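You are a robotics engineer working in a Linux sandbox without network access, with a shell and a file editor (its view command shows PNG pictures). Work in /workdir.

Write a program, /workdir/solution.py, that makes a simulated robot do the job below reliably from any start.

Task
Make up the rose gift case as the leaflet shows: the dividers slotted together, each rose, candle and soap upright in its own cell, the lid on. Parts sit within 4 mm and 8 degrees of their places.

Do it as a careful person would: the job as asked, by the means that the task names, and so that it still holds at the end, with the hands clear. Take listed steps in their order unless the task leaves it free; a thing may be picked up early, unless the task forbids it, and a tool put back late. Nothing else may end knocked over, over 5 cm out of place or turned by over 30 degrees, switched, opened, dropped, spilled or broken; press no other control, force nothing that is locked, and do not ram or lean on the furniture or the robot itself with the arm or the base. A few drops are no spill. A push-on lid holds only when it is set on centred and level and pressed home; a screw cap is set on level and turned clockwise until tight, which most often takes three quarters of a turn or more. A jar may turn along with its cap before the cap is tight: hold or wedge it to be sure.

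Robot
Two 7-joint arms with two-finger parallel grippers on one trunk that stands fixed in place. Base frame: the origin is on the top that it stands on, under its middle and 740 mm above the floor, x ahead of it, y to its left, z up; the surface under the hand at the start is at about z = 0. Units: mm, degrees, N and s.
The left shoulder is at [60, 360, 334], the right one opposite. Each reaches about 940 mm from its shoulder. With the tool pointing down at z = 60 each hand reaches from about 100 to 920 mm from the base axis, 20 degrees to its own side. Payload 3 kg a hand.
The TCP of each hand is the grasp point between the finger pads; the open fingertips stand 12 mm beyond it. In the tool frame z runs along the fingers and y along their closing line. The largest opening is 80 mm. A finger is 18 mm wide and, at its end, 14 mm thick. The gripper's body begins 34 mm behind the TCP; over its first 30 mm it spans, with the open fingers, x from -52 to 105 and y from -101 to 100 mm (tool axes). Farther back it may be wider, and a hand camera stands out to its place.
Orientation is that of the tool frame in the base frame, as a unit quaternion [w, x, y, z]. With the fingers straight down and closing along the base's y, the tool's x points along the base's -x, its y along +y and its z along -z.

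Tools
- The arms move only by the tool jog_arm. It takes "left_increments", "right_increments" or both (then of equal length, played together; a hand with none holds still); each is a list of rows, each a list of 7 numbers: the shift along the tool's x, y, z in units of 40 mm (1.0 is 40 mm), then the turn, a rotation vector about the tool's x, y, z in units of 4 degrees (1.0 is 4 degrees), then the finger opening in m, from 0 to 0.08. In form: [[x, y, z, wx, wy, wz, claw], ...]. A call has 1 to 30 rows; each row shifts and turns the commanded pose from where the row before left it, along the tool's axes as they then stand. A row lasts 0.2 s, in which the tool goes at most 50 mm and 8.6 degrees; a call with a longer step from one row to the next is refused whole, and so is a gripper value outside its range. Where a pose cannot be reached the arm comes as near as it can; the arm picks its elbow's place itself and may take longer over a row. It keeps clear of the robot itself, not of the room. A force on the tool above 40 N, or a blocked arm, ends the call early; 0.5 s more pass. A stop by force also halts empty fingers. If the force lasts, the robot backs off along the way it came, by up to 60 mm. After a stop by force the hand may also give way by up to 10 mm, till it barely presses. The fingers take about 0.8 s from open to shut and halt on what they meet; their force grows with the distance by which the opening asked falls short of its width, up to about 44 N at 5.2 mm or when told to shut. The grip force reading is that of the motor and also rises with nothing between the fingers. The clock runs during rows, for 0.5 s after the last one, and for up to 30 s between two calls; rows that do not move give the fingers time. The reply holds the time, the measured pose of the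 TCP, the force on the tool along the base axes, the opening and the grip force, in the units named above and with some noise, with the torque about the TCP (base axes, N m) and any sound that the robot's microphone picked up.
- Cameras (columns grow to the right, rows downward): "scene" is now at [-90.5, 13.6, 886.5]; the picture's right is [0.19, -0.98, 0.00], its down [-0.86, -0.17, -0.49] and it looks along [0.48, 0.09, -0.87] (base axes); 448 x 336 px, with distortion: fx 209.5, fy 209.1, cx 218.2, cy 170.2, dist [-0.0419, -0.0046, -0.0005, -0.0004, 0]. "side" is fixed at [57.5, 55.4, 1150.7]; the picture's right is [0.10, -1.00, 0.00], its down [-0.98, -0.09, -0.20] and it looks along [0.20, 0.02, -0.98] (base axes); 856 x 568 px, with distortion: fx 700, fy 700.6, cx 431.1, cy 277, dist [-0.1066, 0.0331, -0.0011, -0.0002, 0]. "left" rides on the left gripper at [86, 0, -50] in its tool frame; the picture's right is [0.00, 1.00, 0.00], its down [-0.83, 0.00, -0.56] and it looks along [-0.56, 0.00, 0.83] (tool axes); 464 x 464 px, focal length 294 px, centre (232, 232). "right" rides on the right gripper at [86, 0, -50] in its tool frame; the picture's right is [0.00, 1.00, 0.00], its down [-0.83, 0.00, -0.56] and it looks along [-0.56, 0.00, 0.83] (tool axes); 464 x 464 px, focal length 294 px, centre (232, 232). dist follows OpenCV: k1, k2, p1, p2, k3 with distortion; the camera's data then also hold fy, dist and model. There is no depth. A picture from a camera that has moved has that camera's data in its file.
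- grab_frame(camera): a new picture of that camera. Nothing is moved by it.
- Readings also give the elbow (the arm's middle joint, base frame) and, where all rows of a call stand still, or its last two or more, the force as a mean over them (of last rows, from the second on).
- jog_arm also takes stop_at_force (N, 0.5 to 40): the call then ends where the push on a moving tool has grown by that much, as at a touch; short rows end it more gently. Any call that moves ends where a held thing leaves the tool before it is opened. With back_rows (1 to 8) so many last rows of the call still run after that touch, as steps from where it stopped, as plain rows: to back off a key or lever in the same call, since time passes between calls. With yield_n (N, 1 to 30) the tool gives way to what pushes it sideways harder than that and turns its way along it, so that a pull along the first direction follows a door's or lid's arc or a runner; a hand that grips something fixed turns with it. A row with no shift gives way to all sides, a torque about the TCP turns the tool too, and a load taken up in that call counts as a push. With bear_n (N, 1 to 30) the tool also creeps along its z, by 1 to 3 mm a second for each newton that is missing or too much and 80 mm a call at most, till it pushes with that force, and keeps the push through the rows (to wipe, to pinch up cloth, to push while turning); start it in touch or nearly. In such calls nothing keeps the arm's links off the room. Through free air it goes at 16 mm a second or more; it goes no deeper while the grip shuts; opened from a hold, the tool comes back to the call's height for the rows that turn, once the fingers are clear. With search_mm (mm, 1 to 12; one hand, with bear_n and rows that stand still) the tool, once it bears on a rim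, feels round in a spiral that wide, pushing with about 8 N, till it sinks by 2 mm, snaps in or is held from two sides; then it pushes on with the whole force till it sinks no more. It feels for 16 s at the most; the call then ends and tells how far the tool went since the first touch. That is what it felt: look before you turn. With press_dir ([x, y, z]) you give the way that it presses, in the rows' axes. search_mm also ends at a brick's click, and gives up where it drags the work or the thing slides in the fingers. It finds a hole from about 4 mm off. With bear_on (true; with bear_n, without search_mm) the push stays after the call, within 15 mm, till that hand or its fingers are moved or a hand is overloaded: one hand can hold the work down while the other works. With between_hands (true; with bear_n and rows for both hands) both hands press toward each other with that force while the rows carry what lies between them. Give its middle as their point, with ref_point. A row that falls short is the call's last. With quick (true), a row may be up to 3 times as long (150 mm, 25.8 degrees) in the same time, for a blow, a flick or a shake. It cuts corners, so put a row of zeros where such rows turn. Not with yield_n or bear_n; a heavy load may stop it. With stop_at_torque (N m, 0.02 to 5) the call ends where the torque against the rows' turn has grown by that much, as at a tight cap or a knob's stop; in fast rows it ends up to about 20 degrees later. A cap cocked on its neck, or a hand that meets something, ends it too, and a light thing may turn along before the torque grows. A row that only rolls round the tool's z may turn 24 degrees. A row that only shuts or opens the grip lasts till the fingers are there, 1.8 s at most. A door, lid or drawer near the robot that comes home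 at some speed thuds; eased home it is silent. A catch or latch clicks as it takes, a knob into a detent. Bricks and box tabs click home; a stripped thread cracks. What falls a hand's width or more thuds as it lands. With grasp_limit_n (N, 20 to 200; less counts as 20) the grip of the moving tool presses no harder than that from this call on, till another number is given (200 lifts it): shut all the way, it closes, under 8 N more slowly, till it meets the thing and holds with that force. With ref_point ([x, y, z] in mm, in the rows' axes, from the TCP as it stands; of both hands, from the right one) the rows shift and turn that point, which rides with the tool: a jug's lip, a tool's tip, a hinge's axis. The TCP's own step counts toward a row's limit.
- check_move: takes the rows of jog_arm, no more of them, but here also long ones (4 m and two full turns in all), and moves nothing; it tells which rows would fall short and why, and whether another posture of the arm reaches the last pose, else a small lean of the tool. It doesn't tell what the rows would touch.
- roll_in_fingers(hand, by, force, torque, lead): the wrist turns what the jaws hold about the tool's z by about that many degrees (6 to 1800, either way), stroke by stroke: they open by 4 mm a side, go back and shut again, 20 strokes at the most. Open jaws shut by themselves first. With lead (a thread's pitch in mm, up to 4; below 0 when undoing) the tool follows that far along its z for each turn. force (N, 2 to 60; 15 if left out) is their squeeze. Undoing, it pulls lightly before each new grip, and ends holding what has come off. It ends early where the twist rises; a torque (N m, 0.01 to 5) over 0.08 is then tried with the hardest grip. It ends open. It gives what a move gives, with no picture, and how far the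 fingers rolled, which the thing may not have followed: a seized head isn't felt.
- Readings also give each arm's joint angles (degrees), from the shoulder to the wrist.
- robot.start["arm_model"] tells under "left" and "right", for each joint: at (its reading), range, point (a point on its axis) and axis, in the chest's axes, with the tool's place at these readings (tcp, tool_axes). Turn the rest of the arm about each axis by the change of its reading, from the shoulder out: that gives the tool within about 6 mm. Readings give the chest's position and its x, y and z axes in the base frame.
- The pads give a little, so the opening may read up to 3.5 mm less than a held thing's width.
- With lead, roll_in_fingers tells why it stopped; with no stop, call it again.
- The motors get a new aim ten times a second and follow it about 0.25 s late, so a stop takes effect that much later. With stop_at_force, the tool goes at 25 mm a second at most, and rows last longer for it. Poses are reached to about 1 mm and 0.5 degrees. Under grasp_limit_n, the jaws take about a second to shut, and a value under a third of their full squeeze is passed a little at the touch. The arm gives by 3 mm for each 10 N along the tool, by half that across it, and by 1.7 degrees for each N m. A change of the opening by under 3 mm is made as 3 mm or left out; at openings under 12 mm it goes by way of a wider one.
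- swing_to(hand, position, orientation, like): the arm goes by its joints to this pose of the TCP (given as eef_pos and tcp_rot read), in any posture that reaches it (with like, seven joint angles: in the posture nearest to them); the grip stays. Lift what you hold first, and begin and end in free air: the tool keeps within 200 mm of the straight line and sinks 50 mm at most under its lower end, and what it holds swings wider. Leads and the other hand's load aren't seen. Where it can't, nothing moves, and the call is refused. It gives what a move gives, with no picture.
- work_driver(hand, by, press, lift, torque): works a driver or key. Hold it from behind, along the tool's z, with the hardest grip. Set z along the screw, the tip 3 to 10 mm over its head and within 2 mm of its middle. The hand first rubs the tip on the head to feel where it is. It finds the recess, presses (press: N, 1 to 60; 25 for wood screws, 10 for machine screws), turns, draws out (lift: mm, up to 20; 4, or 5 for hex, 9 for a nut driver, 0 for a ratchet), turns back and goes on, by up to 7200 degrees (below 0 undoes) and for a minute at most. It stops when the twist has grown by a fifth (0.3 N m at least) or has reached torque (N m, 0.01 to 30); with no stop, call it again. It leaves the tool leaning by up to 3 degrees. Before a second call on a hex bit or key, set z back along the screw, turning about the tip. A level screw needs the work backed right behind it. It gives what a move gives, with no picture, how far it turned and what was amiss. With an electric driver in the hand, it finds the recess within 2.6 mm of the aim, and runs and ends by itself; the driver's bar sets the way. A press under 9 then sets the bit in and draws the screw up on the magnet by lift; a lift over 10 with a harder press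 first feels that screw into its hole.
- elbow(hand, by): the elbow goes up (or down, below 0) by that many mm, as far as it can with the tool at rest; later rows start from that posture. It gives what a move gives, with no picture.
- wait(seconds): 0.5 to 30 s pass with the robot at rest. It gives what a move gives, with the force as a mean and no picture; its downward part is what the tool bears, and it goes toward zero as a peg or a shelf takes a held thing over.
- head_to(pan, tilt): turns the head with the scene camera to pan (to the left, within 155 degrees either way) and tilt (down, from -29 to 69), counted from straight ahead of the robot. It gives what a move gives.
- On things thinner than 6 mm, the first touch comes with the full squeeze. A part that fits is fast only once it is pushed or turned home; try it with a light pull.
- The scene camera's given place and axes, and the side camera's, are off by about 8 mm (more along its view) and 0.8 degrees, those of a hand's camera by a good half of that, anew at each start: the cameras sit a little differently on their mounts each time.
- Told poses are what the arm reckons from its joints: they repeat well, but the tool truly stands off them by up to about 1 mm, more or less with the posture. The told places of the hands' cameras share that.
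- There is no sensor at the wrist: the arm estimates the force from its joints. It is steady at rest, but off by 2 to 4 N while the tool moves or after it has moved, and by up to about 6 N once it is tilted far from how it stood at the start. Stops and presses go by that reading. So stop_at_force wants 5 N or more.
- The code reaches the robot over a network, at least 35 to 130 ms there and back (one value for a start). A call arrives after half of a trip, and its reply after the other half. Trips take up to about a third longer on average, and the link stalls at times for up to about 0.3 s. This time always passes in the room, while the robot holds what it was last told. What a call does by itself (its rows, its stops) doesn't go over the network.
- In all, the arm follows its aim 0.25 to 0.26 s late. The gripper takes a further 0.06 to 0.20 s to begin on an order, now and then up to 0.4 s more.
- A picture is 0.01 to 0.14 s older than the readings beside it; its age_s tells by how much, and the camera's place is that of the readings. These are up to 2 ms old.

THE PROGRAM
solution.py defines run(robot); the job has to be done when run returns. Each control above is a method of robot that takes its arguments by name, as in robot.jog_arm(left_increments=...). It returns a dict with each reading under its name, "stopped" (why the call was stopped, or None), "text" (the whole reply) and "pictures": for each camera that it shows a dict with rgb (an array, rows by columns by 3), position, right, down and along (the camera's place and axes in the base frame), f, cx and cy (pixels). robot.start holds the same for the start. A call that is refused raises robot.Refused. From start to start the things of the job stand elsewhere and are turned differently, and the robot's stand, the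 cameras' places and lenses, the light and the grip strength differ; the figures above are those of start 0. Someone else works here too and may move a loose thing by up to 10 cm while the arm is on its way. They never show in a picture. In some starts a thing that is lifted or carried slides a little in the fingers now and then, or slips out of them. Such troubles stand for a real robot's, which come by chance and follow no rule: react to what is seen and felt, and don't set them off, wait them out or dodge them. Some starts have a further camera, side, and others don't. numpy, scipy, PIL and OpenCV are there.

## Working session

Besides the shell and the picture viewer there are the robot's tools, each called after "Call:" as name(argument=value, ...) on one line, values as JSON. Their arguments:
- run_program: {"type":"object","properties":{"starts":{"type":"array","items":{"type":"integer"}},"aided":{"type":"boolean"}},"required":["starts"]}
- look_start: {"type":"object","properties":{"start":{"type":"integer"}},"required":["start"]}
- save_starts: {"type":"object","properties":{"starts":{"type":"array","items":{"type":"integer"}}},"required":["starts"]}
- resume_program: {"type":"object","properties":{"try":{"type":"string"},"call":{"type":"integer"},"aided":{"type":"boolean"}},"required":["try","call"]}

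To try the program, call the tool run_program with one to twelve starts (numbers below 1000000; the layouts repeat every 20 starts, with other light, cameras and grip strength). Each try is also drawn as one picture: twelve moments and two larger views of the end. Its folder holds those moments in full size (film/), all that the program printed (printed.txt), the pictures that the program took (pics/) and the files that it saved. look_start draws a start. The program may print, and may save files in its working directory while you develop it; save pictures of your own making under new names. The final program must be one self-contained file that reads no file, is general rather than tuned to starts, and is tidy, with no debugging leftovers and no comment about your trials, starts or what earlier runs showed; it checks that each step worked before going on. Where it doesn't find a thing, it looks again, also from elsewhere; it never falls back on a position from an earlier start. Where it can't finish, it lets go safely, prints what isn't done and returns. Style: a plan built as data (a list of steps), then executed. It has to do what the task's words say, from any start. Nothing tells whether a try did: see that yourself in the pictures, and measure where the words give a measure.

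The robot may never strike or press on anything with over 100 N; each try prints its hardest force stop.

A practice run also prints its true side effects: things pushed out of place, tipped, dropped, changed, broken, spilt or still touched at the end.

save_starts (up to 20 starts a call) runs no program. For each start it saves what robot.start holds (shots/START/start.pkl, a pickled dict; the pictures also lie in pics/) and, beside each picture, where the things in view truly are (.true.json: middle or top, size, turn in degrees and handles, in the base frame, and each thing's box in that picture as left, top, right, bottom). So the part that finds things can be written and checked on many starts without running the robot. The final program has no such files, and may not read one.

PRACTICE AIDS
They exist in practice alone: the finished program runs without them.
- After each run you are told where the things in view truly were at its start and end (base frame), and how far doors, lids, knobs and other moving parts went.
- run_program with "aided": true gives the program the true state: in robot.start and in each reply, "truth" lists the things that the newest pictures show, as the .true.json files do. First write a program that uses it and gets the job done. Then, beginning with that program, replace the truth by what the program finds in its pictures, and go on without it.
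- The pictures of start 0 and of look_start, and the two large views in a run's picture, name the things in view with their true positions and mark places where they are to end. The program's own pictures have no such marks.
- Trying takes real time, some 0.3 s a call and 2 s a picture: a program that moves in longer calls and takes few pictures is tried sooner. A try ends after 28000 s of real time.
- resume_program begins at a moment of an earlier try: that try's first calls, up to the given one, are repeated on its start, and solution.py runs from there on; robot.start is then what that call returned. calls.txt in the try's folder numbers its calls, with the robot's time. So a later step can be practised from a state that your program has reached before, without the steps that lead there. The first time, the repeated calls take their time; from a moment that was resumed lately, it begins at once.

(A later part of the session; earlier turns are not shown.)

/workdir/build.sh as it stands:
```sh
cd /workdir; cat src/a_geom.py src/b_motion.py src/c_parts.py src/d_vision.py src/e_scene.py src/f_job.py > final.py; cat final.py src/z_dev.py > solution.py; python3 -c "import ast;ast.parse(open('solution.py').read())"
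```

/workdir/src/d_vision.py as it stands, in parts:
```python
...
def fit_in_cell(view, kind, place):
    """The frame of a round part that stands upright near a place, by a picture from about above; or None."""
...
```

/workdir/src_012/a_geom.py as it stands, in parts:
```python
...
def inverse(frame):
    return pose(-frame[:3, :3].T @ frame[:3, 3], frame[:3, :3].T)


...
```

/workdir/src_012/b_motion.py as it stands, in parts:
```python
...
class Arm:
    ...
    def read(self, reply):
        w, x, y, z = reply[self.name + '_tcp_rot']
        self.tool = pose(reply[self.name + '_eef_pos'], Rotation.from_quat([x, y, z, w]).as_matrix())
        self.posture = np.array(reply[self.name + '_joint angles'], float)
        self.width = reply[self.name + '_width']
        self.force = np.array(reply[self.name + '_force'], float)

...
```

```bash
cd /workdir && cat src/f_job.py
```

```text
# ---------------------------------------------------------------- the plan

@dataclass(frozen=True)
class Step:
    """One part and its place in the case, in cells from the middle."""
    kind: str
    cell: tuple = (0, 0)

    def __str__(self):
        return self.kind if self.kind == 'lid' else f'{self.kind} at {self.cell}'

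    def frame(self, case):
        z = LID_SEAT if self.kind == 'lid' else CASE_FLOOR
        return case.frame @ pose([*CELL * self.cell, z], turn(2, 90 * (self.kind == 'short divider')))


LID_SEAT = 12.0
PLAN = [
    Step('long divider', (0, 0.5)), Step('long divider', (0, -0.5)),
    Step('short divider', (0.5, 0)), Step('short divider', (-0.5, 0)),
    Step('candle', (1, 0)), Step('candle', (-1, 0)),
    Step('soap', (0, 1)), Step('soap', (0, -1)),
    Step('white rose', (0, 0)),
    Step('red rose', (1, 1)), Step('red rose', (1, -1)), Step('red rose', (-1, 1)), Step('red rose', (-1, -1)),
    Step('lid'),
]
TRIES_A_STEP = 10


# ---------------------------------------------------------------- ways to hold the parts

@dataclass(frozen=True)
class Handling:
    opening: float  # of the fingers on their way to the part
    force: float  # of the grip
    widths: tuple  # between which the fingers stand when they hold it
    slack: float  # by how much it may be measured off its place


HANDLING = {**dict.fromkeys(DIVIDERS, Handling(12, 200, (0.8, 4.5), 3.2)),
            **dict.fromkeys(PROFILES, Handling(53, 20, (26, 46), 2.5)),
            'soap': Handling(56, 20, (26, 46), 2.5), 'lid': Handling(44, 200, (15, 25), 4.5)}
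ROUND_GRIP = CASE_TOP + 1.5 + FINGERTIP - CASE_FLOOR  # the height of the grip at which the fingers clear the dividers
APPROACH = 60.0  # how far over its place a part is carried, or the hand looks before it picks
CLEAR = 42.0  # how far over its place a part still touches nothing


def over(tool):
    """The way straight down to a pose."""
    return [shifted(tool, APPROACH * UP), tool]


def toward(tool):
    """The way along the fingers to a pose."""
    return [shifted(tool, -APPROACH * unit(tool[:3, 2] - 0.5 * UP)), tool]


def divider_holds(thing):
    """Holds between a divider's slots and above its holders: best deep, near its middle, with an end in sight."""
    offsets = (18, 45, 60, 72) if thing.kind == 'long divider' else (12, 45, 55, 66)
    stands = [(5 * rank, offset, pitch) for (rank, offset), pitch in product(enumerate(offsets), (0, 12, -12, 24))]
    stands += [(25, -offset, pitch) for offset, pitch in product((offsets[0], offsets[-1] + 9), (24, 34, 45, 54))]
    below = np.vstack([surface_points('holder'), sheet_points((100, 7), 4, 7)])
    for (cost, offset, pitch), depth, flip in product(stands, (19, 14, 10), (0, 180)):
        height = DIVIDER_HEIGHT - depth + FINGERTIP * np.cos(np.radians(pitch))
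        hold = pose(rot=turn(2, flip)) @ pose((-offset, 0, height), pointing_down(0, pitch))
        if box_gaps(finger_boxes(0), carry(inverse(hold), below)).min() > 1:
            yield 1.5 * depth - cost - 0.4 * abs(pitch), hold


def upright_holds(thing):
    """Holds on a round part from its top."""
    for roll, pitch in product(range(0, 360, 15), (0, 10, -10)):
        yield -abs(pitch), pose((ROUND_GRIP + 0.15 * abs(pitch)) * UP, pointing_down(roll, pitch))


def lying_holds(thing):
    """Holds on a lying round part with the fingers level, leaning toward its top; shallow ones as a last resort."""
    upward = thing.frame[2, :3]
    for pitch, flip, rise in product(range(-70, 75, 5), (0, 180), (0, 10, 17)):
        hold = pose(28 * UP + rise * upward, pointing_down(bearing(-upward) + flip, pitch))
        if (thing.frame @ hold)[2, 2] < -0.5:
            yield -0.5 * abs(pitch - 45) - 2 * rise, hold


def lid_holds(thing):
    for roll in range(0, 360, 45):
        yield 0, pose((LID_TOP + 2.5 + FINGERTIP) * UP, pointing_down(roll))


def is_lying(thing):
    return thing.kind in PROFILES and tilt_of(thing.frame) > 35


def picks_of(thing):
    holds = (divider_holds if thing.kind in DIVIDERS else lid_holds if thing.kind == 'lid'
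             else lying_holds if is_lying(thing) else upright_holds)
    return [Option(score, toward(thing.frame @ hold), thing, hold) for score, hold in holds(thing)]


def squared(hold, kind):
    """A hold as it is once the fingers have shut and drawn the part to their middle."""
    if kind in DIVIDERS:
        square = Rotation.align_vectors([(0, np.sign(hold[1, 1]), 0)], [hold[:3, 1]])[0].as_matrix()
        return pose(hold[:3, 3] * (1, 0, 1), square @ hold[:3, :3])
    return hold @ pose((0, -(hold[:3, 3] * (1, 1, 0)) @ hold[:3, 1], 0))


def offset_from(place, thing):
    """How far the worst point of a thing is from where it belongs."""
    kind = thing.kind
    points = (edge_marks(DIVIDERS[kind])[[0, -1], :3] if kind in DIVIDERS
              else corners(LID_SIDES, LID_TOP) if kind == 'lid' else [(0, 0, 30)])
    return cKDTree(carry(place, points)).query(carry(thing.frame, points))[0].max()


# ---------------------------------------------------------------- doing it

class Job:
    def __init__(self, robot):
        self.robot = robot
        self.arms = [Arm(robot, name) for name in ('right', 'left')]
        self.scene = Scene()
        self.arm = None  # the one that works; the other one rests
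        self.held, self.hold = None, None  # the thing in its hand, and the tool's pose in that thing's frame
        self.mishap = None  # where something last went wrong

    # ---- the two arms

    def other(self, arm):
        return self.arms[arm is self.arms[0]]

    def use(self, arm):
        """Makes one arm the working one, with the other out of its way."""
        if arm is not self.arm:
            self.rest(self.other(arm))
            self.arm = arm
        return arm

    def rest(self, arm):
        arm.reach_any([Option(0, [pose((x, arm.side * 470, 560), pointing_down(arm.side * 20))]) for x in (400, 440)],
                      self.scene.clutter())
        self.other(arm).neighbour = arm.body()

    def looker(self, point):
        """The arm that is best placed to look at a point."""
        return self.use(min(self.arms, key=lambda arm: abs(norm((point - arm.chain.shoulder)[:2]) - 470)
                            - 130 * (arm is self.arm)))

    # ---- finding things

    def prepare(self):
        scene, surveys = self.scene, []
        for arm in self.arms:
            arm.move(shifted(arm.aim, [min(0, 520 - arm.aim[0, 3]), 0, max(0, 330 - arm.aim[2, 3])]), speed=200)
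            self.other(arm).neighbour = arm.body()
        for arm in self.arms[::-1]:
            surveys.append(scene.survey(self.use(arm)))
            scene.calibrate(arm, surveys[-1])
            scene.note_ground(surveys[-1])
        scene.note_room()
        scene.note_leaflet(sum(surveys, []))
        for views in surveys:
            scene.update(views)
        LOG(scene.room[:, 1], [(thing.kind, *thing.middle().round().tolist(), round(tilt_of(thing.frame))) for thing in scene.things])

    def is_missing(self, kind):
        return len(self.scene.all(kind)) < sum(step.kind == kind for step in PLAN)

    def search(self, kind):
        """Looks for missing things of a kind: where something last went wrong, and then all over the table."""
        scene = self.scene
        if self.is_missing(kind) and self.mishap is not None:
            scene.look_around(self.looker(self.mishap), self.mishap)
        for arm in (self.arm, self.other(self.arm)):
            if self.is_missing(kind):
                scene.update(scene.survey(self.use(arm), height=arm.random.uniform(330, 420)))

    def find(self, kind):
        """The loose things of a kind that are best taken next, where a new look shows them."""
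        scene = self.scene

        def urgency(thing):
            return 0 if scene.in_case(thing) else 1 + (tilt_of(thing.frame) > 11) + is_lying(thing)

        self.search(kind)
        if not scene.loose(kind):
            raise Trouble(f'no {kind} is to be seen')
        first = min(scene.loose(kind), key=urgency)
        if scene.in_case(first) and not is_lying(first):
            return [first]
        spot = first.middle() + (40 * (kind in DIVIDERS), 0, LID_TOP * (kind == 'lid'))
        seen = scene.look_around(self.looker(spot), spot, yaw_of(first.frame) if kind in DIVIDERS else None)
        things = sorted([thing for thing in seen if thing.kind == kind], key=urgency)
        LOG('found', [(thing.kind, *thing.middle().round().tolist(), round(tilt_of(thing.frame))) for thing in seen])
        if not things:
            raise Trouble(f'the {kind} is not where it was')
        if kind in PROFILES and tilt_of(things[0].frame) > 11:
            scene.look_closely(self.arm, things[0])
            LOG('closely', things[0].middle(), tilt_of(things[0].frame), things[0].frame[:3, 2])
            return things[:1]
        return [thing for thing in things if urgency(thing) == urgency(things[0])]

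    # ---- picking up

    def choose(self, things, places, without=()):
        """Pairs of an arm and a pick from which one of `places(hold)` can be reached, the best first."""
        scene, fitting, ranked = self.scene, [], []
        for thing in things:
            fitting += scene.clutter(thing, *without).let_through(picks_of(thing), HANDLING[thing.kind].opening,
                                                                  0.5 if scene.in_case(thing) else 2.0)
        clutter = scene.clutter(*without)
        for arm in self.arms:
            fitting.sort(key=lambda pick: 0.06 * abs(arm.swerve(pick.way[1])) - pick.score)
            enough = len(ranked) + 3
            for pick in arm.rank(fitting, clutter, count=20):
                onward = arm.rank_onward(pick.posture, places(pick.hold), clutter)
                if onward:
                    ranked.append((pick.score + 0.5 * onward[0].score + 6 * (arm is self.arm), arm, pick))
                if len(ranked) == enough:
                    break
        LOG('choose', len(fitting), [(a.name[0], round(s)) for s, a, _ in ranked])
        return [(arm, pick) for _, arm, pick in sorted(ranked, key=lambda entry: -entry[0])]

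    def take(self, things, places):
        """Picks one of some things up; returns False if neither hand can get at any of them."""
        for arm, pick in self.choose(things, places):
            thing = pick.thing
            LOG('hold', arm.name, thing.kind, thing.middle(), pick.hold[:3, 3], tilt_of(pick.hold), yaw_of(pick.hold), pick.posture)
            self.use(arm).grip(HANDLING[thing.kind].opening)
            if arm.reach(pick.way, self.scene.clutter()):
                if not self.scene.confirm(thing, arm.look()):
                    self.scene.things.remove(thing)
                    raise Trouble(f'the {thing.kind} is not where it was')
                self.grasp(thing, toward(thing.frame @ pick.hold))
                return True
        return False

    def grasp(self, thing, way):
        """Goes in along a way, shuts the fingers on a thing and lifts it."""
        arm, scene, handling = self.arm, self.scene, HANDLING[thing.kind]
        scene.things.remove(thing)
        arm.move(between(*way, 0.35))
        if arm.feel(way[1][:3, 3] - arm.aim[:3, 3], 10, speed=25) > 3:
            arm.move(way[0])
            raise Trouble(f'the fingers met something on their way to the {thing.kind}')
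        arm.settle(way[1], 0.8)
        arm.grip(0, grasp_limit_n=handling.force)
        LOG('gripped', arm.width)
        if not self.grips(thing):
            arm.grip(handling.opening)
            arm.move(way[0])
            raise Trouble(f'the fingers did not shut on the {thing.kind}')
        if thing.kind in DIVIDERS and not scene.in_case(thing):
            scene.things.append(Thing('holder', thing.frame))
        self.note_hold(thing, squared(inverse(thing.frame) @ arm.tool, thing.kind))
        arm.move(shifted(arm.aim, 12 * UP), speed=40)
        arm.move(shifted(arm.aim, 50 * UP))
        self.check_grip()

    def grips(self, thing):
        least, most = HANDLING[thing.kind].widths
        return least < self.arm.width < most

    def check_grip(self):
        if not self.grips(self.held):
            raise Lost(f'the {self.held.kind} has slipped out')

    def note_hold(self, thing, hold):
        self.held, self.hold = thing, hold
        self.arm.load = boxes_around(carry(inverse(hold), surface_points(thing.kind))) if thing else NO_BOXES

    # ---- putting down

    def places(self, step, hold):
        """The ways to set a part that is held so at its place in the case."""
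        scene, spins = self.scene, (0, 180)
        if step.kind in PROFILES:
            spins = [side * bearing(CELL) + flip - bearing(-hold[:3, 0]) for side in (1, -1) for flip in spins]
        place, handling = step.frame(scene.one('case')), HANDLING[step.kind]
        options = [Option(0, over(place @ pose(rot=turn(2, spin)) @ hold), spin=spin) for spin in spins]
        unplaced = [thing for thing in scene.loose(step.kind) if scene.in_case(thing)]
        clutter = scene.clutter(*unplaced, *scene.all(*DIVIDERS) * (step.kind in PROFILES))
        return clutter.let_through(options, handling.opening, 0.5)

    def spare_places(self, thing, away_from=NO_POINTS):
        """A function that gives the ways to set a thing, held somehow, at a free spot."""
        frames = self.scene.free_places(thing, away_from)
        frames = frames[:24:3] + frames[24::len(frames) // 12 + 1]
        spins = range(0, 360, 45 if thing.kind in PROFILES else 180)
        clutter = self.scene.clutter(thing)
        return lambda hold: clutter.let_through(
            [Option(-0.03 * norm(frame[:3, 3] - thing.middle()), over(frame @ pose(rot=turn(2, spin)) @ hold))
             for frame in frames for spin in spins], HANDLING[thing.kind].opening + 8, 4)

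    def carry_to(self, options):
        arm, clutter = self.arm, self.scene.clutter()
        option = arm.reach_any(arm.rank_onward(arm.posture, options, clutter, count=6), clutter)
        self.check_grip()
        return option

    def release(self, wider=0.0):
        arm, thing = self.arm, self.held
        thing.frame = arm.tool @ inverse(self.hold)
        self.scene.things.append(thing)
        self.note_hold(None, None)
        arm.grip(HANDLING[thing.kind].opening + wider)
        arm.move(toward(arm.aim)[0], speed=80)
        return thing

    def put_down(self, places):
        """Sets the held thing down at a free spot."""
        arm, tool = self.arm, self.carry_to(places(self.hold)).way[1]
        LOG('put down at', tool[:3, 3], tilt_of(tool))
        SNAP(arm, 'put down')
        arm.move(shifted(tool, 16 * UP), speed=70)
        left = arm.feel(-18 * UP, 8, speed=12)
        LOG('left', left)
        self.release(wider=8)

    def set_aside(self, things, away_from=NO_POINTS):
        """Sets the first of some things that a hand can get at upright on a free spot; returns whether it did."""
        for thing in things:
            places = self.spare_places(thing, away_from)
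            if self.take([thing], places):
                self.put_down(places)
                return True
        return False

    def make_room(self, things):
        """Moves what is most in the way of the pick that would be best for one of some things on a clear table."""
        others = [thing for thing in self.scene.loose('lid', *PROFILES) if thing not in things]
        for _, pick in self.choose(things, self.spare_places(things[0]), others)[:1]:
            tool, boxes = pick.way[1], np.vstack([HAND_BOXES, finger_boxes(HANDLING[pick.thing.kind].opening)])
            gaps = {thing: box_gaps(boxes, carry(inverse(tool), thing.points())).min() for thing in others}
            if self.set_aside(sorted([thing for thing in others if gaps[thing] < 60], key=gaps.get),
                              np.vstack([carry(tool, box_corners(boxes)), pick.thing.points()])):
                return
        raise Trouble(f'neither hand can get at the {things[0].kind}')

    def measure_hold(self):
        """Takes a picture of the held thing and notes how it sits in the fingers; returns the picture."""
        arm, kind = self.arm, self.held.kind
        view = arm.look()
        frame = view.tool @ inverse(self.hold)
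        if kind in DIVIDERS:
            frame, _, shift = refit_divider(view, kind, frame, [0.1, 1.5, 0.3])
            if shift is None:
                arm.move(shifted(arm.aim, 28 * UP))
                view = arm.look()
                frame, _, shift = refit_divider(view, kind, view.tool @ inverse(self.hold), [0.1, 1.5, 0.3])
            if shift is None or abs(shift) > 2.2 and abs(self.hold[0, 3]) > 30:
                raise Trouble(f'the {kind} does not sit well in the fingers')
        self.note_hold(self.held, inverse(frame) @ view.tool)
        return view

    def hover_over(self, step):
        """Brings the held thing over its place and measures both anew; returns the tool's pose at that place."""
        scene, arm = self.scene, self.arm
        for _ in range(3):
            spin = self.carry_to(self.places(step, self.hold)).spin
            view = self.measure_hold()
            in_hand = Thing(step.kind, view.tool @ inverse(self.hold))
            if scene.track_case([view], [] if step.kind == 'lid' else in_hand.solids()):
                return step.frame(scene.one('case')) @ pose(rot=turn(2, spin)) @ self.hold
            arm.move(shifted(arm.aim, 60 * UP))
            scene.find_case(arm)
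        raise Trouble('the case does not stay in sight')

    def set_in(self, step):
        """Lowers the held thing onto its place and lets go of it."""
        arm, tool = self.arm, self.hover_over(step)
        arm.move(shifted(tool, CLEAR * UP), speed=60)
        arm.settle(shifted(tool, CLEAR * UP))
        arm.feel(-(CLEAR + 4 * (step.kind == 'lid')) * UP, 8, speed=15)
        LOG('lowered', arm.force, arm.tool[:3, 3] - tool[:3, 3])
        self.check_grip()
        if arm.tool[2, 3] - tool[2, 3] > 11:
            raise Trouble(f'the {step.kind} does not go in')
        self.release().step = step

    # ---- checking

    def placed(self, step):
        return next((thing for thing in self.scene.things if thing.step == step), None)

    def check(self, step):
        """Measures a part that was set in the case; unless it is at its place, it counts as loose again."""
        scene, thing = self.scene, self.placed(step)
        spot = [*CELL * step.cell, LID_SEAT + LID_TOP if step.kind == 'lid' else CASE_TOP]
        views = scene.inspect(self.arm, spot, *((145, 0) if step.kind in PROFILES else (220, 140)))
        place = step.frame(scene.one('case'))
        frame = scene.measure_placed(step.kind, place, views)
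        if frame is not None:
            thing.frame = frame
        LOG('offset', frame is not None and offset_from(place, thing))
        if frame is None or offset_from(place, thing) > HANDLING[step.kind].slack:
            thing.step = None
            if frame is None:
                scene.things.remove(thing)
            raise Trouble(f'the {step.kind} is not at its place')

    # ---- the steps

    def attempt(self, step):
        """Works toward a step: does it, or clears away what keeps it from being done."""
        if self.held:
            self.held.frame = self.arm.tool @ inverse(self.hold)
            self.put_down(self.spare_places(self.held))
        things = self.find(step.kind)
        if is_lying(things[0]) or not self.take(things, lambda hold: self.places(step, hold)):
            return self.set_aside(things) or self.make_room(things)
        self.set_in(step)
        self.check(step)

    def recover(self):
        """Takes the hand up out of whatever went wrong."""
        arm = self.arm
        self.mishap = arm.tool[:3, 3] * (1, 1, 0)
        if self.held and not self.grips(self.held):
            self.note_hold(None, None)
        if arm.tool[2, 3] < 130:
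            arm.move(shifted(arm.aim, min(130 - arm.tool[2, 3], 70) * UP), speed=60)

    def to_do(self):
        return [step for step in PLAN if not self.placed(step)]

    def work(self):
        tries = dict.fromkeys(PLAN, 0)
        while self.to_do() and tries[self.to_do()[0]] < TRIES_A_STEP:
            step = self.to_do()[0]
            tries[step] += 1
            LOG('=====', step)
            try:
                self.attempt(step)
            except (Trouble, self.robot.Refused) as trouble:
                print(f'{step}: {trouble}')
                LOG('TROUBLE', trouble)
                self.recover()

    def finish(self):
        if self.held:
            self.put_down(self.spare_places(self.held))
        self.rest(self.arm)


def run(robot):
    job = Job(robot)
    job.prepare()
    job.work()
    job.finish()
    print('Not done: ' + ', '.join(map(str, job.to_do())) if job.to_do() else 'The gift case is made up.')
```

```bash
cd /workdir && cat src/z_dev.py dev.py lg.sh ed.py t13.py t11.py
```

```text
import pickle, time, traceback
np.set_printoptions(linewidth=250, suppress=True, precision=1)
_LOG = open('log.txt', 'w'); _DATA = []; _STATE = dict(n=0, truth=None, t=0, call=0)
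def LOG(*a):
    print(*[round(float(x), 2) if isinstance(x, (float, np.floating)) else x for x in a], file=_LOG, flush=True)
def SNAP(arm, tag):
    _STATE['tag'] = tag; arm.look()
class Spy:
    def __init__(s, r): s._r = r; s.start = r.start; s.Refused = r.Refused
    def __getattr__(s, n):
        f = getattr(s._r, n)
        def g(**k):
            _STATE['call'] += 1
            try: o = f(**k)
            except Exception as e:
                LOG('  ##', n, 'REFUSED', e); raise
            h = k.get('hand') or ('left' if 'left_increments' in k else 'right')
            if o.get('truth'): _STATE['truth'] = o['truth']
            if n == 'check_move':
                if 'short' in o['text']: LOG('  ##', n, o['text'][:150])
            elif n not in ('grab_frame', 'wait'):
                LOG('  ##', _STATE['call'], n[:5], h[0], o['time_s'], np.array(o[h + '_eef_pos']), np.round(o[h + '_joint angles']).astype(int), len(k.get(h + '_increments', [])), 'F', np.array(o[h + '_force']), 'w', o[h + '_width'], o['stopped'] or '', o['text'][o['text'].find('sound'):][:60] if 'sound' in o['text'] else '')
            return o
        return g
_look = Arm.look
def look(self):
    _STATE['truth'] = None
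    v = _look(self); tag = _STATE.pop('tag', None) or '/'.join(f.name for f in traceback.extract_stack()[-6:-1] if f.name not in ('run', 'views_of', 'go_look', '<listcomp>'))
    job = _STATE['job']; v.number = len(_DATA)
    _DATA.append(dict(tag=tag, hand=self.name, pic=v.picture, tool=v.tool, width=v.width, lens=self.lens.copy(), cast=self.cast.copy(), truth=_STATE['truth'],
                      things=[(t.kind, t.frame.copy(), t.step and (t.step.kind, t.step.cell)) for t in job.scene.things], held=job.held and (job.held.kind, job.hold.copy())))
    LOG('  pic', v.number, tag)
    return v
Arm.look = look
_vinit = View.__init__
def vinit(self, picture, arm): self.picture = picture; _vinit(self, picture, arm)
View.__init__ = vinit
_jinit = Job.__init__
def jinit(self, robot): _STATE['job'] = self; _jinit(self, robot)
Job.__init__ = jinit
_run = run
def run(robot):
    t0 = time.process_time()
    try: _run(Spy(robot))
    except BaseException:
        LOG(traceback.format_exc()); print(traceback.format_exc()[-600:])
    finally:
        LOG('cpu', time.process_time() - t0)
        for d in _DATA:
            p = dict(d['pic']); p['rgb'] = cv2.imencode('.png', np.asarray(p['rgb']))[1]; d['pic'] = p
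        pickle.dump(dict(data=_DATA, start={k: v for k, v in robot.start.items() if k != 'pictures'}), open('data.pkl', 'wb'))
import pickle,glob,time,sys
for f in("a_geom","b_motion","c_parts","d_vision","e_scene"): exec(open(f'src/{f}.py').read())
from mont import mont
np.set_printoptions(linewidth=200,suppress=True,precision=2)
def LOG(*a): pass
class FA:
    def __init__(s): s.lens=np.zeros(6);s.cast=np.zeros(2)
def load(r):
    D=pickle.load(open(r,'rb'));A={'left':FA(),'right':FA()};V={'left':[],'right':[]}
    for d in D['data']:
        a=A[d['hand']];a.tool=d['tool'];a.width=d['width'];v=View(d['pic'],a);v.tag=d['tag'];v.raw=d['pic']['rgb'];V[d['hand']].append(v)
    T={}
    for t in D['truth']: T.setdefault(t['name'],[]).append(t)
    return A,V,T
def tagged(V,*t): return [v for v in V if v.tag in t]
RUNS=sorted(glob.glob('runs/00[56]*/data.pkl'))
def dots(im,v,P,c=(0,255,0),k=1):
    for p in (v.project(P)+.5)*k-.5:
        if abs(p).max()<3000: cv2.circle(im,tuple((p*8).round().astype(int)),4,c,-1,shift=3)
def bgr(v,k=1): return cv2.resize(v.raw[...,::-1],None,fx=k,fy=k,interpolation=cv2.INTER_CUBIC)
def loadcal(r):
    cal=pickle.load(open('v/cal.pkl','rb'));A,V,T=load(r)
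    for h in A:
        A[h].cast,A[h].lens,c=cal[r,h]
        for v in V[h]: v.refresh()
    return A,V,T,c
def crop(v,P,mm,size=300,pts=None):
    c=v.project(np.array(P,float));z=norm(v.eye-P);k=size/(mm*294/z)
    M=np.array([[k,0,size/2-k*c[0]],[0,k,size/2-k*c[1]]]);im=cv2.warpAffine(v.raw[...,::-1],M,(size,size),flags=cv2.INTER_CUBIC)
    if pts is not None:
        for p in (v.project(pts)-c)*k+size/2: cv2.circle(im,tuple((p*8).round().astype(int)),5,(0,255,0),-1,shift=3)
    return im
PAL=np.array([(90,160,210),(60,70,110),(160,255,255),(255,255,255),(200,150,130),(255,60,170),(0,0,255),(0,160,0),(0,140,255)],'u1')
def labcrop(v,P,mm,size=300,pts=None):
    raw=v.raw;v.raw=PAL[v.labels][...,::-1].copy();v.raw[v.free<.5]//=2;im=crop(v,P,mm,size,pts);v.raw=raw;return im
def rep(run):
    D=pickle.load(open(glob.glob(f'runs/{run}/data.pkl')[0],'rb'))
    class L(list):
        def __getitem__(s,k):
            if isinstance(k,slice): return [s[i] for i in range(*k.indices(len(s)))]
            d=list.__getitem__(s,k)
            if 'v' not in d:
                a=FA();a.tool=d['tool'];a.width=d['width'];a.name=d['hand']
                last=[e for e in D['data'] if e['hand']==d['hand']][-1];a.lens=last['lens'];a.cast=last['cast']
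                p=dict(d['pic']);p['rgb']=cv2.imdecode(p['rgb'],1);v=View(p,a);v.raw=p['rgb'];v.tag=d['tag'];v.truth=d['truth'] or [];v.things=[Thing(*t) for t in d['things']];v.held=d['held'];v.n=k;d['v']=v
            return d['v']
    return L(D['data'])
def solids(v,*k): return [t.points() for t in v.things if t.kind in k]
grep -v -e '##' -e '  pic' runs/$1/log.txt | cut -c1-${2:-170}
def edit(path, pairs):
    s=open(path).read()
    for a,b in pairs:
        if isinstance(a,tuple):
            assert s.count(a[0])==1,(path,a[0],s.count(a[0]))
            i=s.index(a[0]);j=s.index(a[1],i) if a[1] else len(s);s=s[:i]+b+s[j:]
        else:
            assert s.count(a)==1,(path,a,s.count(a))
            s=s.replace(a,b)
    open(path,'w').write(s)
exec(open('dev.py').read())
exec(open('src/f_job.py').read())
A=rep('012_start11');D=pickle.load(open('runs/012_start11/data.pkl','rb'))
class R: pass
r=R();r.start=D['start'];j=Job(r);sc=j.scene
v=A[43];sc.things=v.things
for k in range(43):
    if 'survey' in A[k].tag or 'look_around' in A[k].tag: sc.note_ground([A[k]])
sc.note_room()
l,rr=j.arms[1],j.arms[0];j.arm=l
rr.posture=np.array([-25,-26,12,121,-2,96,1.]);rr.tool=rr.chain.tool(rr.posture);l.neighbour=rr.body()
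l.posture=np.array([-32,19,68,144,-13,36,-110.]);l.tool=l.aim=l.chain.tool(l.posture);l.width=2
th=Thing('short divider',pose((254,-286,8),turn(2,91)));j.note_hold(th,v.held[1])
fr=sc.free_places(th,NO_POINTS);print(len(fr),[(f[:3,3].tolist(),round(yaw_of(f))) for f in fr[:36:3]])
o=j.spare_places(th)(j.hold);cl=sc.clutter();print(len(o),len(l.rank_onward(l.posture,o,cl,6)))
for x in l.rank_onward(l.posture,o,cl,6): print(x.score,x.way[1][:3,3],x.posture)
print(j.hold)
exec(open('dev.py').read())
import os
NAME={'candle':'votive candle','soap':'round soap','red rose':'rose bloom','white rose':'rose bloom'}
g=.3
INNER=rectangle_marks(np.subtract(CASE_INSIDE,g), CASE_TOP, -1);OUTER=rectangle_marks(np.add(CASE_RIM,g), CASE_TOP)
def fitc(v,case,hidden):
    sights=unit(carry(inverse(case),v.eye)-OUTER[:,:3])
    M=np.vstack([INNER,OUTER[np.sum(sights*OUTER[:,6:9],1)<-0.25]])
    return fit_free([v],'blue',M,case,[20,20,.3,.1,.1,10],(8,4,3,3),hidden)[0]
S=[]
for run in ('012_start4','012_start15','012_start13'):
  A=rep(run)
  for k in range(1,len(A)):
    d=list.__getitem__(A,k-1)
    if 'measure_hold' in d['tag'] and d['held'][0] in PROFILES:
      w=A[k];kind=d['held'][0];th=[x for x in w.things if x.step and x.kind==kind][-1]
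      case=fitc(w,[t for t in w.things if t.kind=='case'][0].frame,solids(w,*PROFILES))
      place=case@pose([*CELL*th.step[1],CASE_FLOOR])
      te=min([t for t in w.truth if t['name']==NAME[kind]],key=lambda t:norm(t['centre']-th.middle()));tc=[x for x in w.truth if x['name']=='gift case'][0]
      S.append((run[-2:],kind,w,place,(np.array(te['centre'][:2])-tc['centre'][:2])@case[:2,:2]-CELL*th.step[1]))
RIM={'candle':(38.5,19.3,.6),'soap':(27,20.6,1.),'red rose':(32,19.8,1.2),'white rose':(32,19.8,1.2)}
def disc(view,kind,place,dbg=None):
    z,radius,rag=RIM[kind]
    steps=np.arange(-32,32.1,.4);grid=np.stack(np.meshgrid(steps,steps,z),-1)[:,:,0]
    px=view.project(carry(place,grid));light=np.log(sample(view.rgb,px)+8) if "white" in BODY_TINTS[kind] or not globals().get("MASK") else cv2.GaussianBlur(sample(view.mask(*BODY_TINTS[kind]),px),(0,0),MASK)[...,None]
    gy,gx=np.gradient(light,axis=(0,1))
    xx,yy,xy=(gx*gx).sum(2),(gy*gy).sum(2),(gx*gy).sum(2)
    wt=1/(xx+yy+EPS**2)
    if kind=='white rose' and WOOD: wt=wt*(1-cv2.dilate(sample(view.mask('wood','mat','gold'),px),np.ones((5,5),'u1')))
    r,a=norm(grid[...,:2]),np.arctan2(grid[...,1],grid[...,0])
    K=np.exp(-.5*((r-radius)/rag)**2);K/=K.sum()
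    I=((r>3)&(r<17))/(r+1);I/=I.sum()
    f=lambda K:cv2.filter2D(np.float32((xx-yy)*wt),-1,K*np.cos(2*a))+cv2.filter2D(np.float32(2*xy*wt),-1,K*np.sin(2*a))
    ring,inner=f(K),f(I)
    sc=np.where(r<9,ring+INN*inner*('rose' in kind),-9);c=np.unravel_index(sc.argmax(),sc.shape)
    return grid[c][:2],ring[c],inner[c]
if __name__=='__main__':
 for EPS,WOOD,INN in ((.04,1,0),(.04,1,1),(.04,0,1),(.08,1,1),(.15,1,1),(.15,1,0),(.08,1,2)):
  E={}
  for run,kind,w,place,t in S:
    c,a,b=disc(w,kind,place);E.setdefault(kind,[]).append((*(c-t),a,b))
  print(EPS,WOOD,INN)
  for k,e in E.items(): e=np.array(e);print('   ',k,'rms',np.sqrt((e[:,:2]**2).mean()).round(2),'max',norm(e[:,:2]).max().round(1),'ring',e[:,2].min().round(2),'inner',e[:,3].min().round(2))
```

```bash
cd /workdir && sh build.sh && cat > t15.py <<'E'
src=open('t11.py').read().split("RIM={")[0];exec(src)
def LOG(*a): L.append(a)
for run,kind,w,place,t in S:
    L=[];f=fit_in_cell(w,kind,place)
    print(run,kind,t,None if f is None else (inverse(place)@f)[:2,3]-t,np.round(L[0][3:],2))
E
python3 t15.py; sed -n 88,100p src/b_motion.py; cat runs/012_start13/printed.txt; ls runs/012_start13
```

```text
t4 candle [ 0.98 -0.25] [-0.58 -0.55] [0.86 1.  ]
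t4 candle [ 0.27 -0.35] [ 0.13 -0.05] [0.87 1.  ]
t4 soap [1.62 0.95] [ 1.18 -0.95] [0.71 1.  ]
t4 soap [-2.46  1.92] [0.46 0.08] [0.72 1.  ]
t4 white rose [-0.29  0.96] [ 0.29 -0.56] [0.39 1.  ]
t4 red rose [ 1.36 -0.44] [ 0.64 -0.76] [0.69 0.94]
t4 red rose [ 2.28 -2.62] [-1.08 -0.58] [0.67 0.93]
t4 red rose [ 2.23 -2.37] [0.97 0.37] [0.68 0.92]
t4 red rose [ 1.3  -1.64] [-0.1   0.84] [0.69 0.92]
15 candle [-0.8  -0.65] [-0.   -0.15] [0.77 1.  ]
15 candle [0.8  0.69] [0.   0.11] [0.82 1.  ]
15 soap [-0.23 -0.67] [-0.57  0.27] [0.72 1.  ]
15 soap [-0.96 -0.22] [0.56 0.22] [0.72 1.  ]
15 white rose [-0.99  0.11] [-0.21 -0.11] [0.39 1.  ]
15 red rose [-0.7  -1.42] [-0.5  -0.58] [0.69 0.92]
15 red rose [-0.51  0.22] [0.11 0.18] [0.69 0.9 ]
15 red rose [ 1.52 -0.31] [ 0.08 -1.29] [0.69 0.93]
15 red rose [-0.25  1.47] [-0.15 -0.27] [0.68 0.92]
13 candle [1.09 0.94] [-0.29 -0.14] [0.83 1.  ]
13 candle [0.37 0.76] [ 0.03 -0.36] [0.84 1.  ]
13 soap [ 1.38 -0.68] [-0.18 -0.52] [0.69 1.  ]
13 soap [0.18 0.18] [0.22 0.62] [0.71 1.  ]
13 white rose [-0.72  1.22] [-0.08 -0.82] [0.41 1.  ]
13 red rose [0.61 0.51] [-0.61 -0.11] [0.66 0.9 ]
13 red rose [-0.87 -0.58] [-1.13 -0.22] [0.66 0.93]
13 red rose [-0.1   0.83] [-0.7  -0.43] [0.69 0.92]
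13 red rose [1.54 0.01] [-0.74  0.79] [0.68 0.91]
        self.read(reply)
        why = reply['stopped']
        if why:
            self.aim = self.tool
            kind = Lost if 'left the' in why else Touched if 'force' in why or 'touch' in why else Stopped
            raise kind(f'the {self.name} arm {why}')

    def look(self):
        """A picture from the hand's camera, once the arm has come to rest."""
        self.read(self.robot.wait(seconds=0.5))
        return View(self.robot.grab_frame(camera=self.name)['pictures'][self.name], self)

    def boxes(self, opening=None):
short divider at (-0.5, 0): the right arm stopped in row 4 (right hand): the held thing left the tool; the commanded pose is now the measured one
red rose at (1, -1): the case does not stay in sight
red rose at (-1, -1): the left arm stopped in row 29 (left hand): the held thing left the tool; the commanded pose is now the measured one
The gift case is made up.
calls.txt
data.pkl
film
film.png
log.txt
pics
printed.txt
solution.py
```

```bash
cd /workdir && head -20 runs/012_start13/calls.txt; tail -3 runs/012_start13/calls.txt; grep -c . runs/012_start13/calls.txt; grep '##' runs/012_start13/log.txt | tail -2 | cut -c1-100; grep -c REFUSED runs/012_start13/log.txt; ./lg.sh 012_start13 2>/dev/null || sh lg.sh 012_start13 150 | head -120
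```

```text
1 1.4 s jog_arm
2 2.6 s jog_arm
3 4.3 s swing_to
4 7.7 s swing_to
5 8.8 s wait
6 8.9 s grab_frame
7 9.2 s check_move
8 11.3 s jog_arm
9 12.4 s wait
10 12.5 s grab_frame
11 12.8 s check_move
12 14.8 s jog_arm
13 15.9 s wait
14 16.0 s grab_frame
15 17.4 s check_move
16 19.1 s jog_arm
17 20.2 s wait
18 20.3 s grab_frame
19 20.6 s check_move
20 22.2 s jog_arm
701 978.9 s grab_frame
702 982.3 s swing_to
703 983.4 s swing_to
703
  ## 705 swing l 982.3 [447.3 399.9 523. ] [ 10 -27 -11 116  -6  95   9] 0 F [0.1 1.8 0.9] w 44.5  
  ## 706 swing l 983.4 [399.9 469.8 559.6] [ -2 -34 -11 117  -6  97   9] 0 F [0.4 1.5 1.6] w 44.5  
3
lid 1.54 [374.3 382.8   5.2] 729 831
[-755.  770.] [('case', 234.0, 5.0, 0.0, 0), ('leaflet', 494.0, 16.0, 0.0, 0), ('lid', 374.0, 383.0, 5.0, 3), ('long divider', 206.0, 297.0, 21.0, 0),
===== long divider at (0, 0.5)
lid 1.64 [374.2 382.3   6.2] 671 773
lid 1.55 [373.4 381.8   8.2] 399 512
found [('lid', 373.0, 382.0, 8.0, 3), ('long divider', 166.0, 296.0, 21.0, 0), ('long divider', 206.0, 297.0, 21.0, 0)]
choose 98 [('r', 37), ('r', 34), ('r', 30), ('l', 35), ('l', 21), ('l', 21)]
hold right long divider [205.7 296.5  21. ] [-72.    0.   23.7] 168.0 180.0 [ 66.9  27.1   8.2 125.7  -0.7  16.  -16.6]
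divider [-0.   0.9  0.3] 90 90 1.3
gripped 2.3
divider [0. 0. 0.] 0 0 -0.9
case True [ 0.6 -0.9 -0.1] [0.8] 143 37
lowered [ 0.4 -0.3  0.6] [-0.4  0.3  0.8]
case True [-0.5  0.9  0.1] [0.9 0.9] 303 245
sunk [-0. -0. -1.] [0.  0.2 0.1] [1. 1.] [86 86]
offset 1.27
===== long divider at (0, -0.5)
found [('long divider', 166.0, 297.0, 21.0, 0)]
choose 59 [('r', 63), ('r', 63), ('r', 54), ('l', 14), ('l', 10), ('l', 6)]
hold right long divider [166.3 296.5  21. ] [-72.    0.   27.7] 168.0 180.0 [ 29.3  38.   46.5 123.3 -54.2  26.8  23.9]
divider [ 0.   0.7 -0. ] 90 90 0.5
gripped 2.3
divider [0. 0. 0.] 0 0 -0.9
case True [-1.2  1.1 -0. ] [0.8] 109 81
lowered [-1.1  0.3  0.3] [ 0.6 -0.2  1.7]
case True [-0.4 -0.9 -0.1] [0.9 0.8] 270 246
sunk [-0.   0.3 -0.9] [-0.  -0.1  0.1] [0.9 1. ] [86 86]
offset 1.11
===== short divider at (0.5, 0)
found [('short divider', 175.0, -300.0, 21.0, 0), ('short divider', 215.0, -297.0, 21.0, 0), ('red rose', 280.0, -372.0, 28.0, 0), ('red rose', 328.0,
choose 159 [('r', 23), ('r', 18), ('r', 18), ('l', 60), ('l', 57), ('l', 53)]
hold left short divider [ 214.6 -296.6   21. ] [66.  -0.  23.7] 168.0 -0.0 [ 70.4  27.6   4.9 124.5   0.1  16.2 -11.3]
divider [ 0.   0.8 -0.3] 81 81 -3.3
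gripped 2.3
divider [0. 0. 0.] 0 0 -1.1
case True [ 0.6  1.  -0.3] [1.] 107 130
lowered [-0.7  2.2  0.7] [0.2 0.4 0.2]
case True [-0.4 -0.4 -0.2] [0.8 0.9] 301 207
sunk [-0.  -0.4 -0.7] [ 0.   0.2 -0.1] [1. 1.] [77 77]
offset 1.18
===== short divider at (-0.5, 0)
found [('short divider', 174.0, -301.0, 21.0, 0), ('red rose', 279.0, -373.0, 28.0, 0), ('red rose', 339.0, -272.0, 28.0, 0), ('red rose', 353.0, -438
choose 88 []
choose 88 [('r', 34), ('r', 38), ('r', 45)]
hold right short divider [ 174.3 -301.5   21. ] [75.   0.  23.1] 126.0 180.0 [-11.8  49.5  72.2 153.  -53.3  93.7  26.6]
divider [ 0.  -0.9  0.3] 81 81 0.1
gripped 2.7
TROUBLE the right arm stopped in row 4 (right hand): the held thing left the tool; the commanded pose is now the measured one
===== short divider at (-0.5, 0)
found [('short divider', 174.0, -298.0, 21.0, 0), ('red rose', 279.0, -374.0, 28.0, 0), ('red rose', 339.0, -272.0, 28.0, 0), ('red rose', 329.0, -137
choose 73 [('r', -19), ('r', -23), ('l', 39), ('l', 35)]
hold left short divider [ 173.6 -297.5   21. ] [66.  -0.  27.7] 168.0 -0.0 [ 74.9  26.2   4.2 126.3  -1.1  15.7  -6.4]
divider [-0.   0.5  0.1] 81 81 -1.7
gripped 2.3
divider [0. 0. 0.] 0 0 -0.7
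case True [ 0.5 -0.6  0.1] [1.] 105 126
lowered [0.  2.2 1. ] [-0.4  0.4  0.3]
case True [-0.5  0.2  0. ] [0.9 1. ] 317 218
sunk [-0.  -0.2 -0.4] [ 0.   0.1 -0. ] [1. 1.] [77 77]
offset 0.65
===== candle at (1, 0)
found [('red rose', 279.0, -374.0, 28.0, 0), ('red rose', 329.0, -136.0, 21.0, 79), ('red rose', 354.0, -440.0, 21.0, 81), ('red rose', 339.0, -272.0,
choose 144 [('r', 19), ('r', 16), ('r', 15), ('l', 85), ('l', 85), ('l', 85)]
hold left candle [ 267.8 -218.    28. ] [ 0.  0. 39.] 180.0 105.0 [ 64.5  29.5   5.9 113.2  -4.8  37.5  -1.6]
round (array([-0.2,  0.5,  0.5]), np.float64(0.6529365837579348), np.float32(0.8422366))
gripped 37.2
case True [ 0.3 -0.3  0.1] [0.6] 43 59
lowered [-0.7  2.1  0.4] [-0.2  0.4 -0.3]
case True [-0.4  0.8 -0.2] [0.8] 128 50
in cell [-12.   -4.2   2.2] 3.23
offset False
===== candle at (-1, 0)
found [('red rose', 279.0, -374.0, 28.0, 0), ('red rose', 329.0, -136.0, 20.0, 79), ('red rose', 353.0, -440.0, 22.0, 81), ('red rose', 339.0, -271.0,
choose 72 [('r', 2), ('r', 2), ('r', 2), ('l', 110), ('l', 109), ('l', 105)]
hold left candle [ 260.6 -298.1   28. ] [ 0.  0. 39.] 180.0 45.0 [ 64.3  40.7  10.2  93.9  -9.2  46.2 -56.6]
round (array([-0.9,  0.1,  1.3]), np.float64(1.2495192643407576), np.float32(0.76172554))
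gripped 36.5
case True [ 0.7 -1.   0.1] [0.8] 57 40
lowered [0.5 1.1 1.1] [ 0.7 -0.3  0.3]
case True [-0.3  0.6  0. ] [0.9] 99 64
in cell None inf
offset False
===== soap at (0, 1)
found [('red rose', 330.0, -136.0, 19.0, 90), ('red rose', 338.0, -273.0, 28.0, 0), ('soap', 413.0, -207.0, 28.0, 0), ('soap', 464.0, -283.0, 27.0, 18
choose 70 [('r', 44), ('r', 44), ('r', 44), ('l', 105), ('l', 105), ('l', 104)]
hold left soap [ 413.2 -207.    28. ] [ 0.  0. 39.] 180.0 60.0 [ 56.7  37.    1.5  99.7  -1.3  43.3 -61.1]
round (array([-0. ,  0.1,  2.4]), np.float64(0.6397782061407105), np.float32(0.9870683))
gripped 39.9
case True [ 0.1 -1.4  0.1] [1.] 43 41
lowered [-0.6  1.7  2.3] [-0.3  0.5 -0.3]
case True [-1.5  2.9  0.1] [0.8] 49 51
in cell [ 0.9 -1.3  3.8] 0.54
offset 0.73
===== soap at (0, -1)
found [('red rose', 338.0, -271.0, 30.0, 12), ('red rose', 280.0, -374.0, 28.0, 0), ('red rose', 358.0, -438.0, 23.0, 92), ('soap', 464.0, -283.0, 28.
closely [ 464.3 -282.5   26.5] 17.78 [0.3 0.  1. ]
choose 42 [('r', 107), ('r', 107), ('r', 106), ('l', 68), ('l', 68), ('l', 69)]
hold right soap [ 464.3 -282.5   26.5] [ 0.  0. 39.] 180.0 180.0 [ -1.5  13.1  11.7 138.2  -2.5  46.7  12.3]
round (array([-0.1,  0.1,  0.2]), np.float64(0.631580993869469), np.float32(0.9885614))
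gripped 39.9
case True [ 0.3 -1.   0.4] [0.9] 42 39
lowered [0.7 0.  0.3] [ 0.6 -0.1  1.8]
case True [-0.5 -0.2 -0.1] [0.7] 55 44
in cell [0.3 0.9 4.3] 0.35
offset 1.88
===== white rose at (0, 0)
found [('red rose', 279.0, -373.0, 28.0, 0), ('red rose', 355.0, -437.0, 23.0, 92), ('red rose', 338.0, -270.0, 28.0, 0), ('white rose', 346.0, -347.0
choose 72 [('r', 23), ('r', 23), ('r', 23), ('l', 103), ('l', 103), ('l', 103)]
hold left white rose [ 345.9 -346.7   28. ] [ 0.  0. 39.] 180.0 105.0 [ 59.1  55.5  13.6  67.5 -13.1  58.4  -1.2]
round (array([-0.7, -0.7,  1.9]), np.float64(0.7735428848750052), np.float32(0.92223763))
gripped 39.1
case True [ 0.2  0.9 -0.2] [0.7] 68 51
lowered [-0.7  2.6  0.7] [ 0.5 -0.6  0.5]
case True [ 0.1  0.4 -0.1] [1.] 135 42
in cell [ 1.  -1.  20.8] 4.36
offset False
===== red rose at (1, 1)
found [('red rose', 279.0, -373.0, 28.0, 0), ('red rose', 353.0, -439.0, 22.0, 88), ('red rose', 338.0, -271.0, 28.0, 0)]
choose 144 [('r', 13), ('r', 11), ('r', 9), ('l', 72), ('l', 72), ('l', 72)]
hold left red rose [ 338.4 -271.4   28. ] [ 0.  0. 39.] 180.0 120.0 [62.1 40.6  4.8 93.4 -4.3 46.2  8.7]
```

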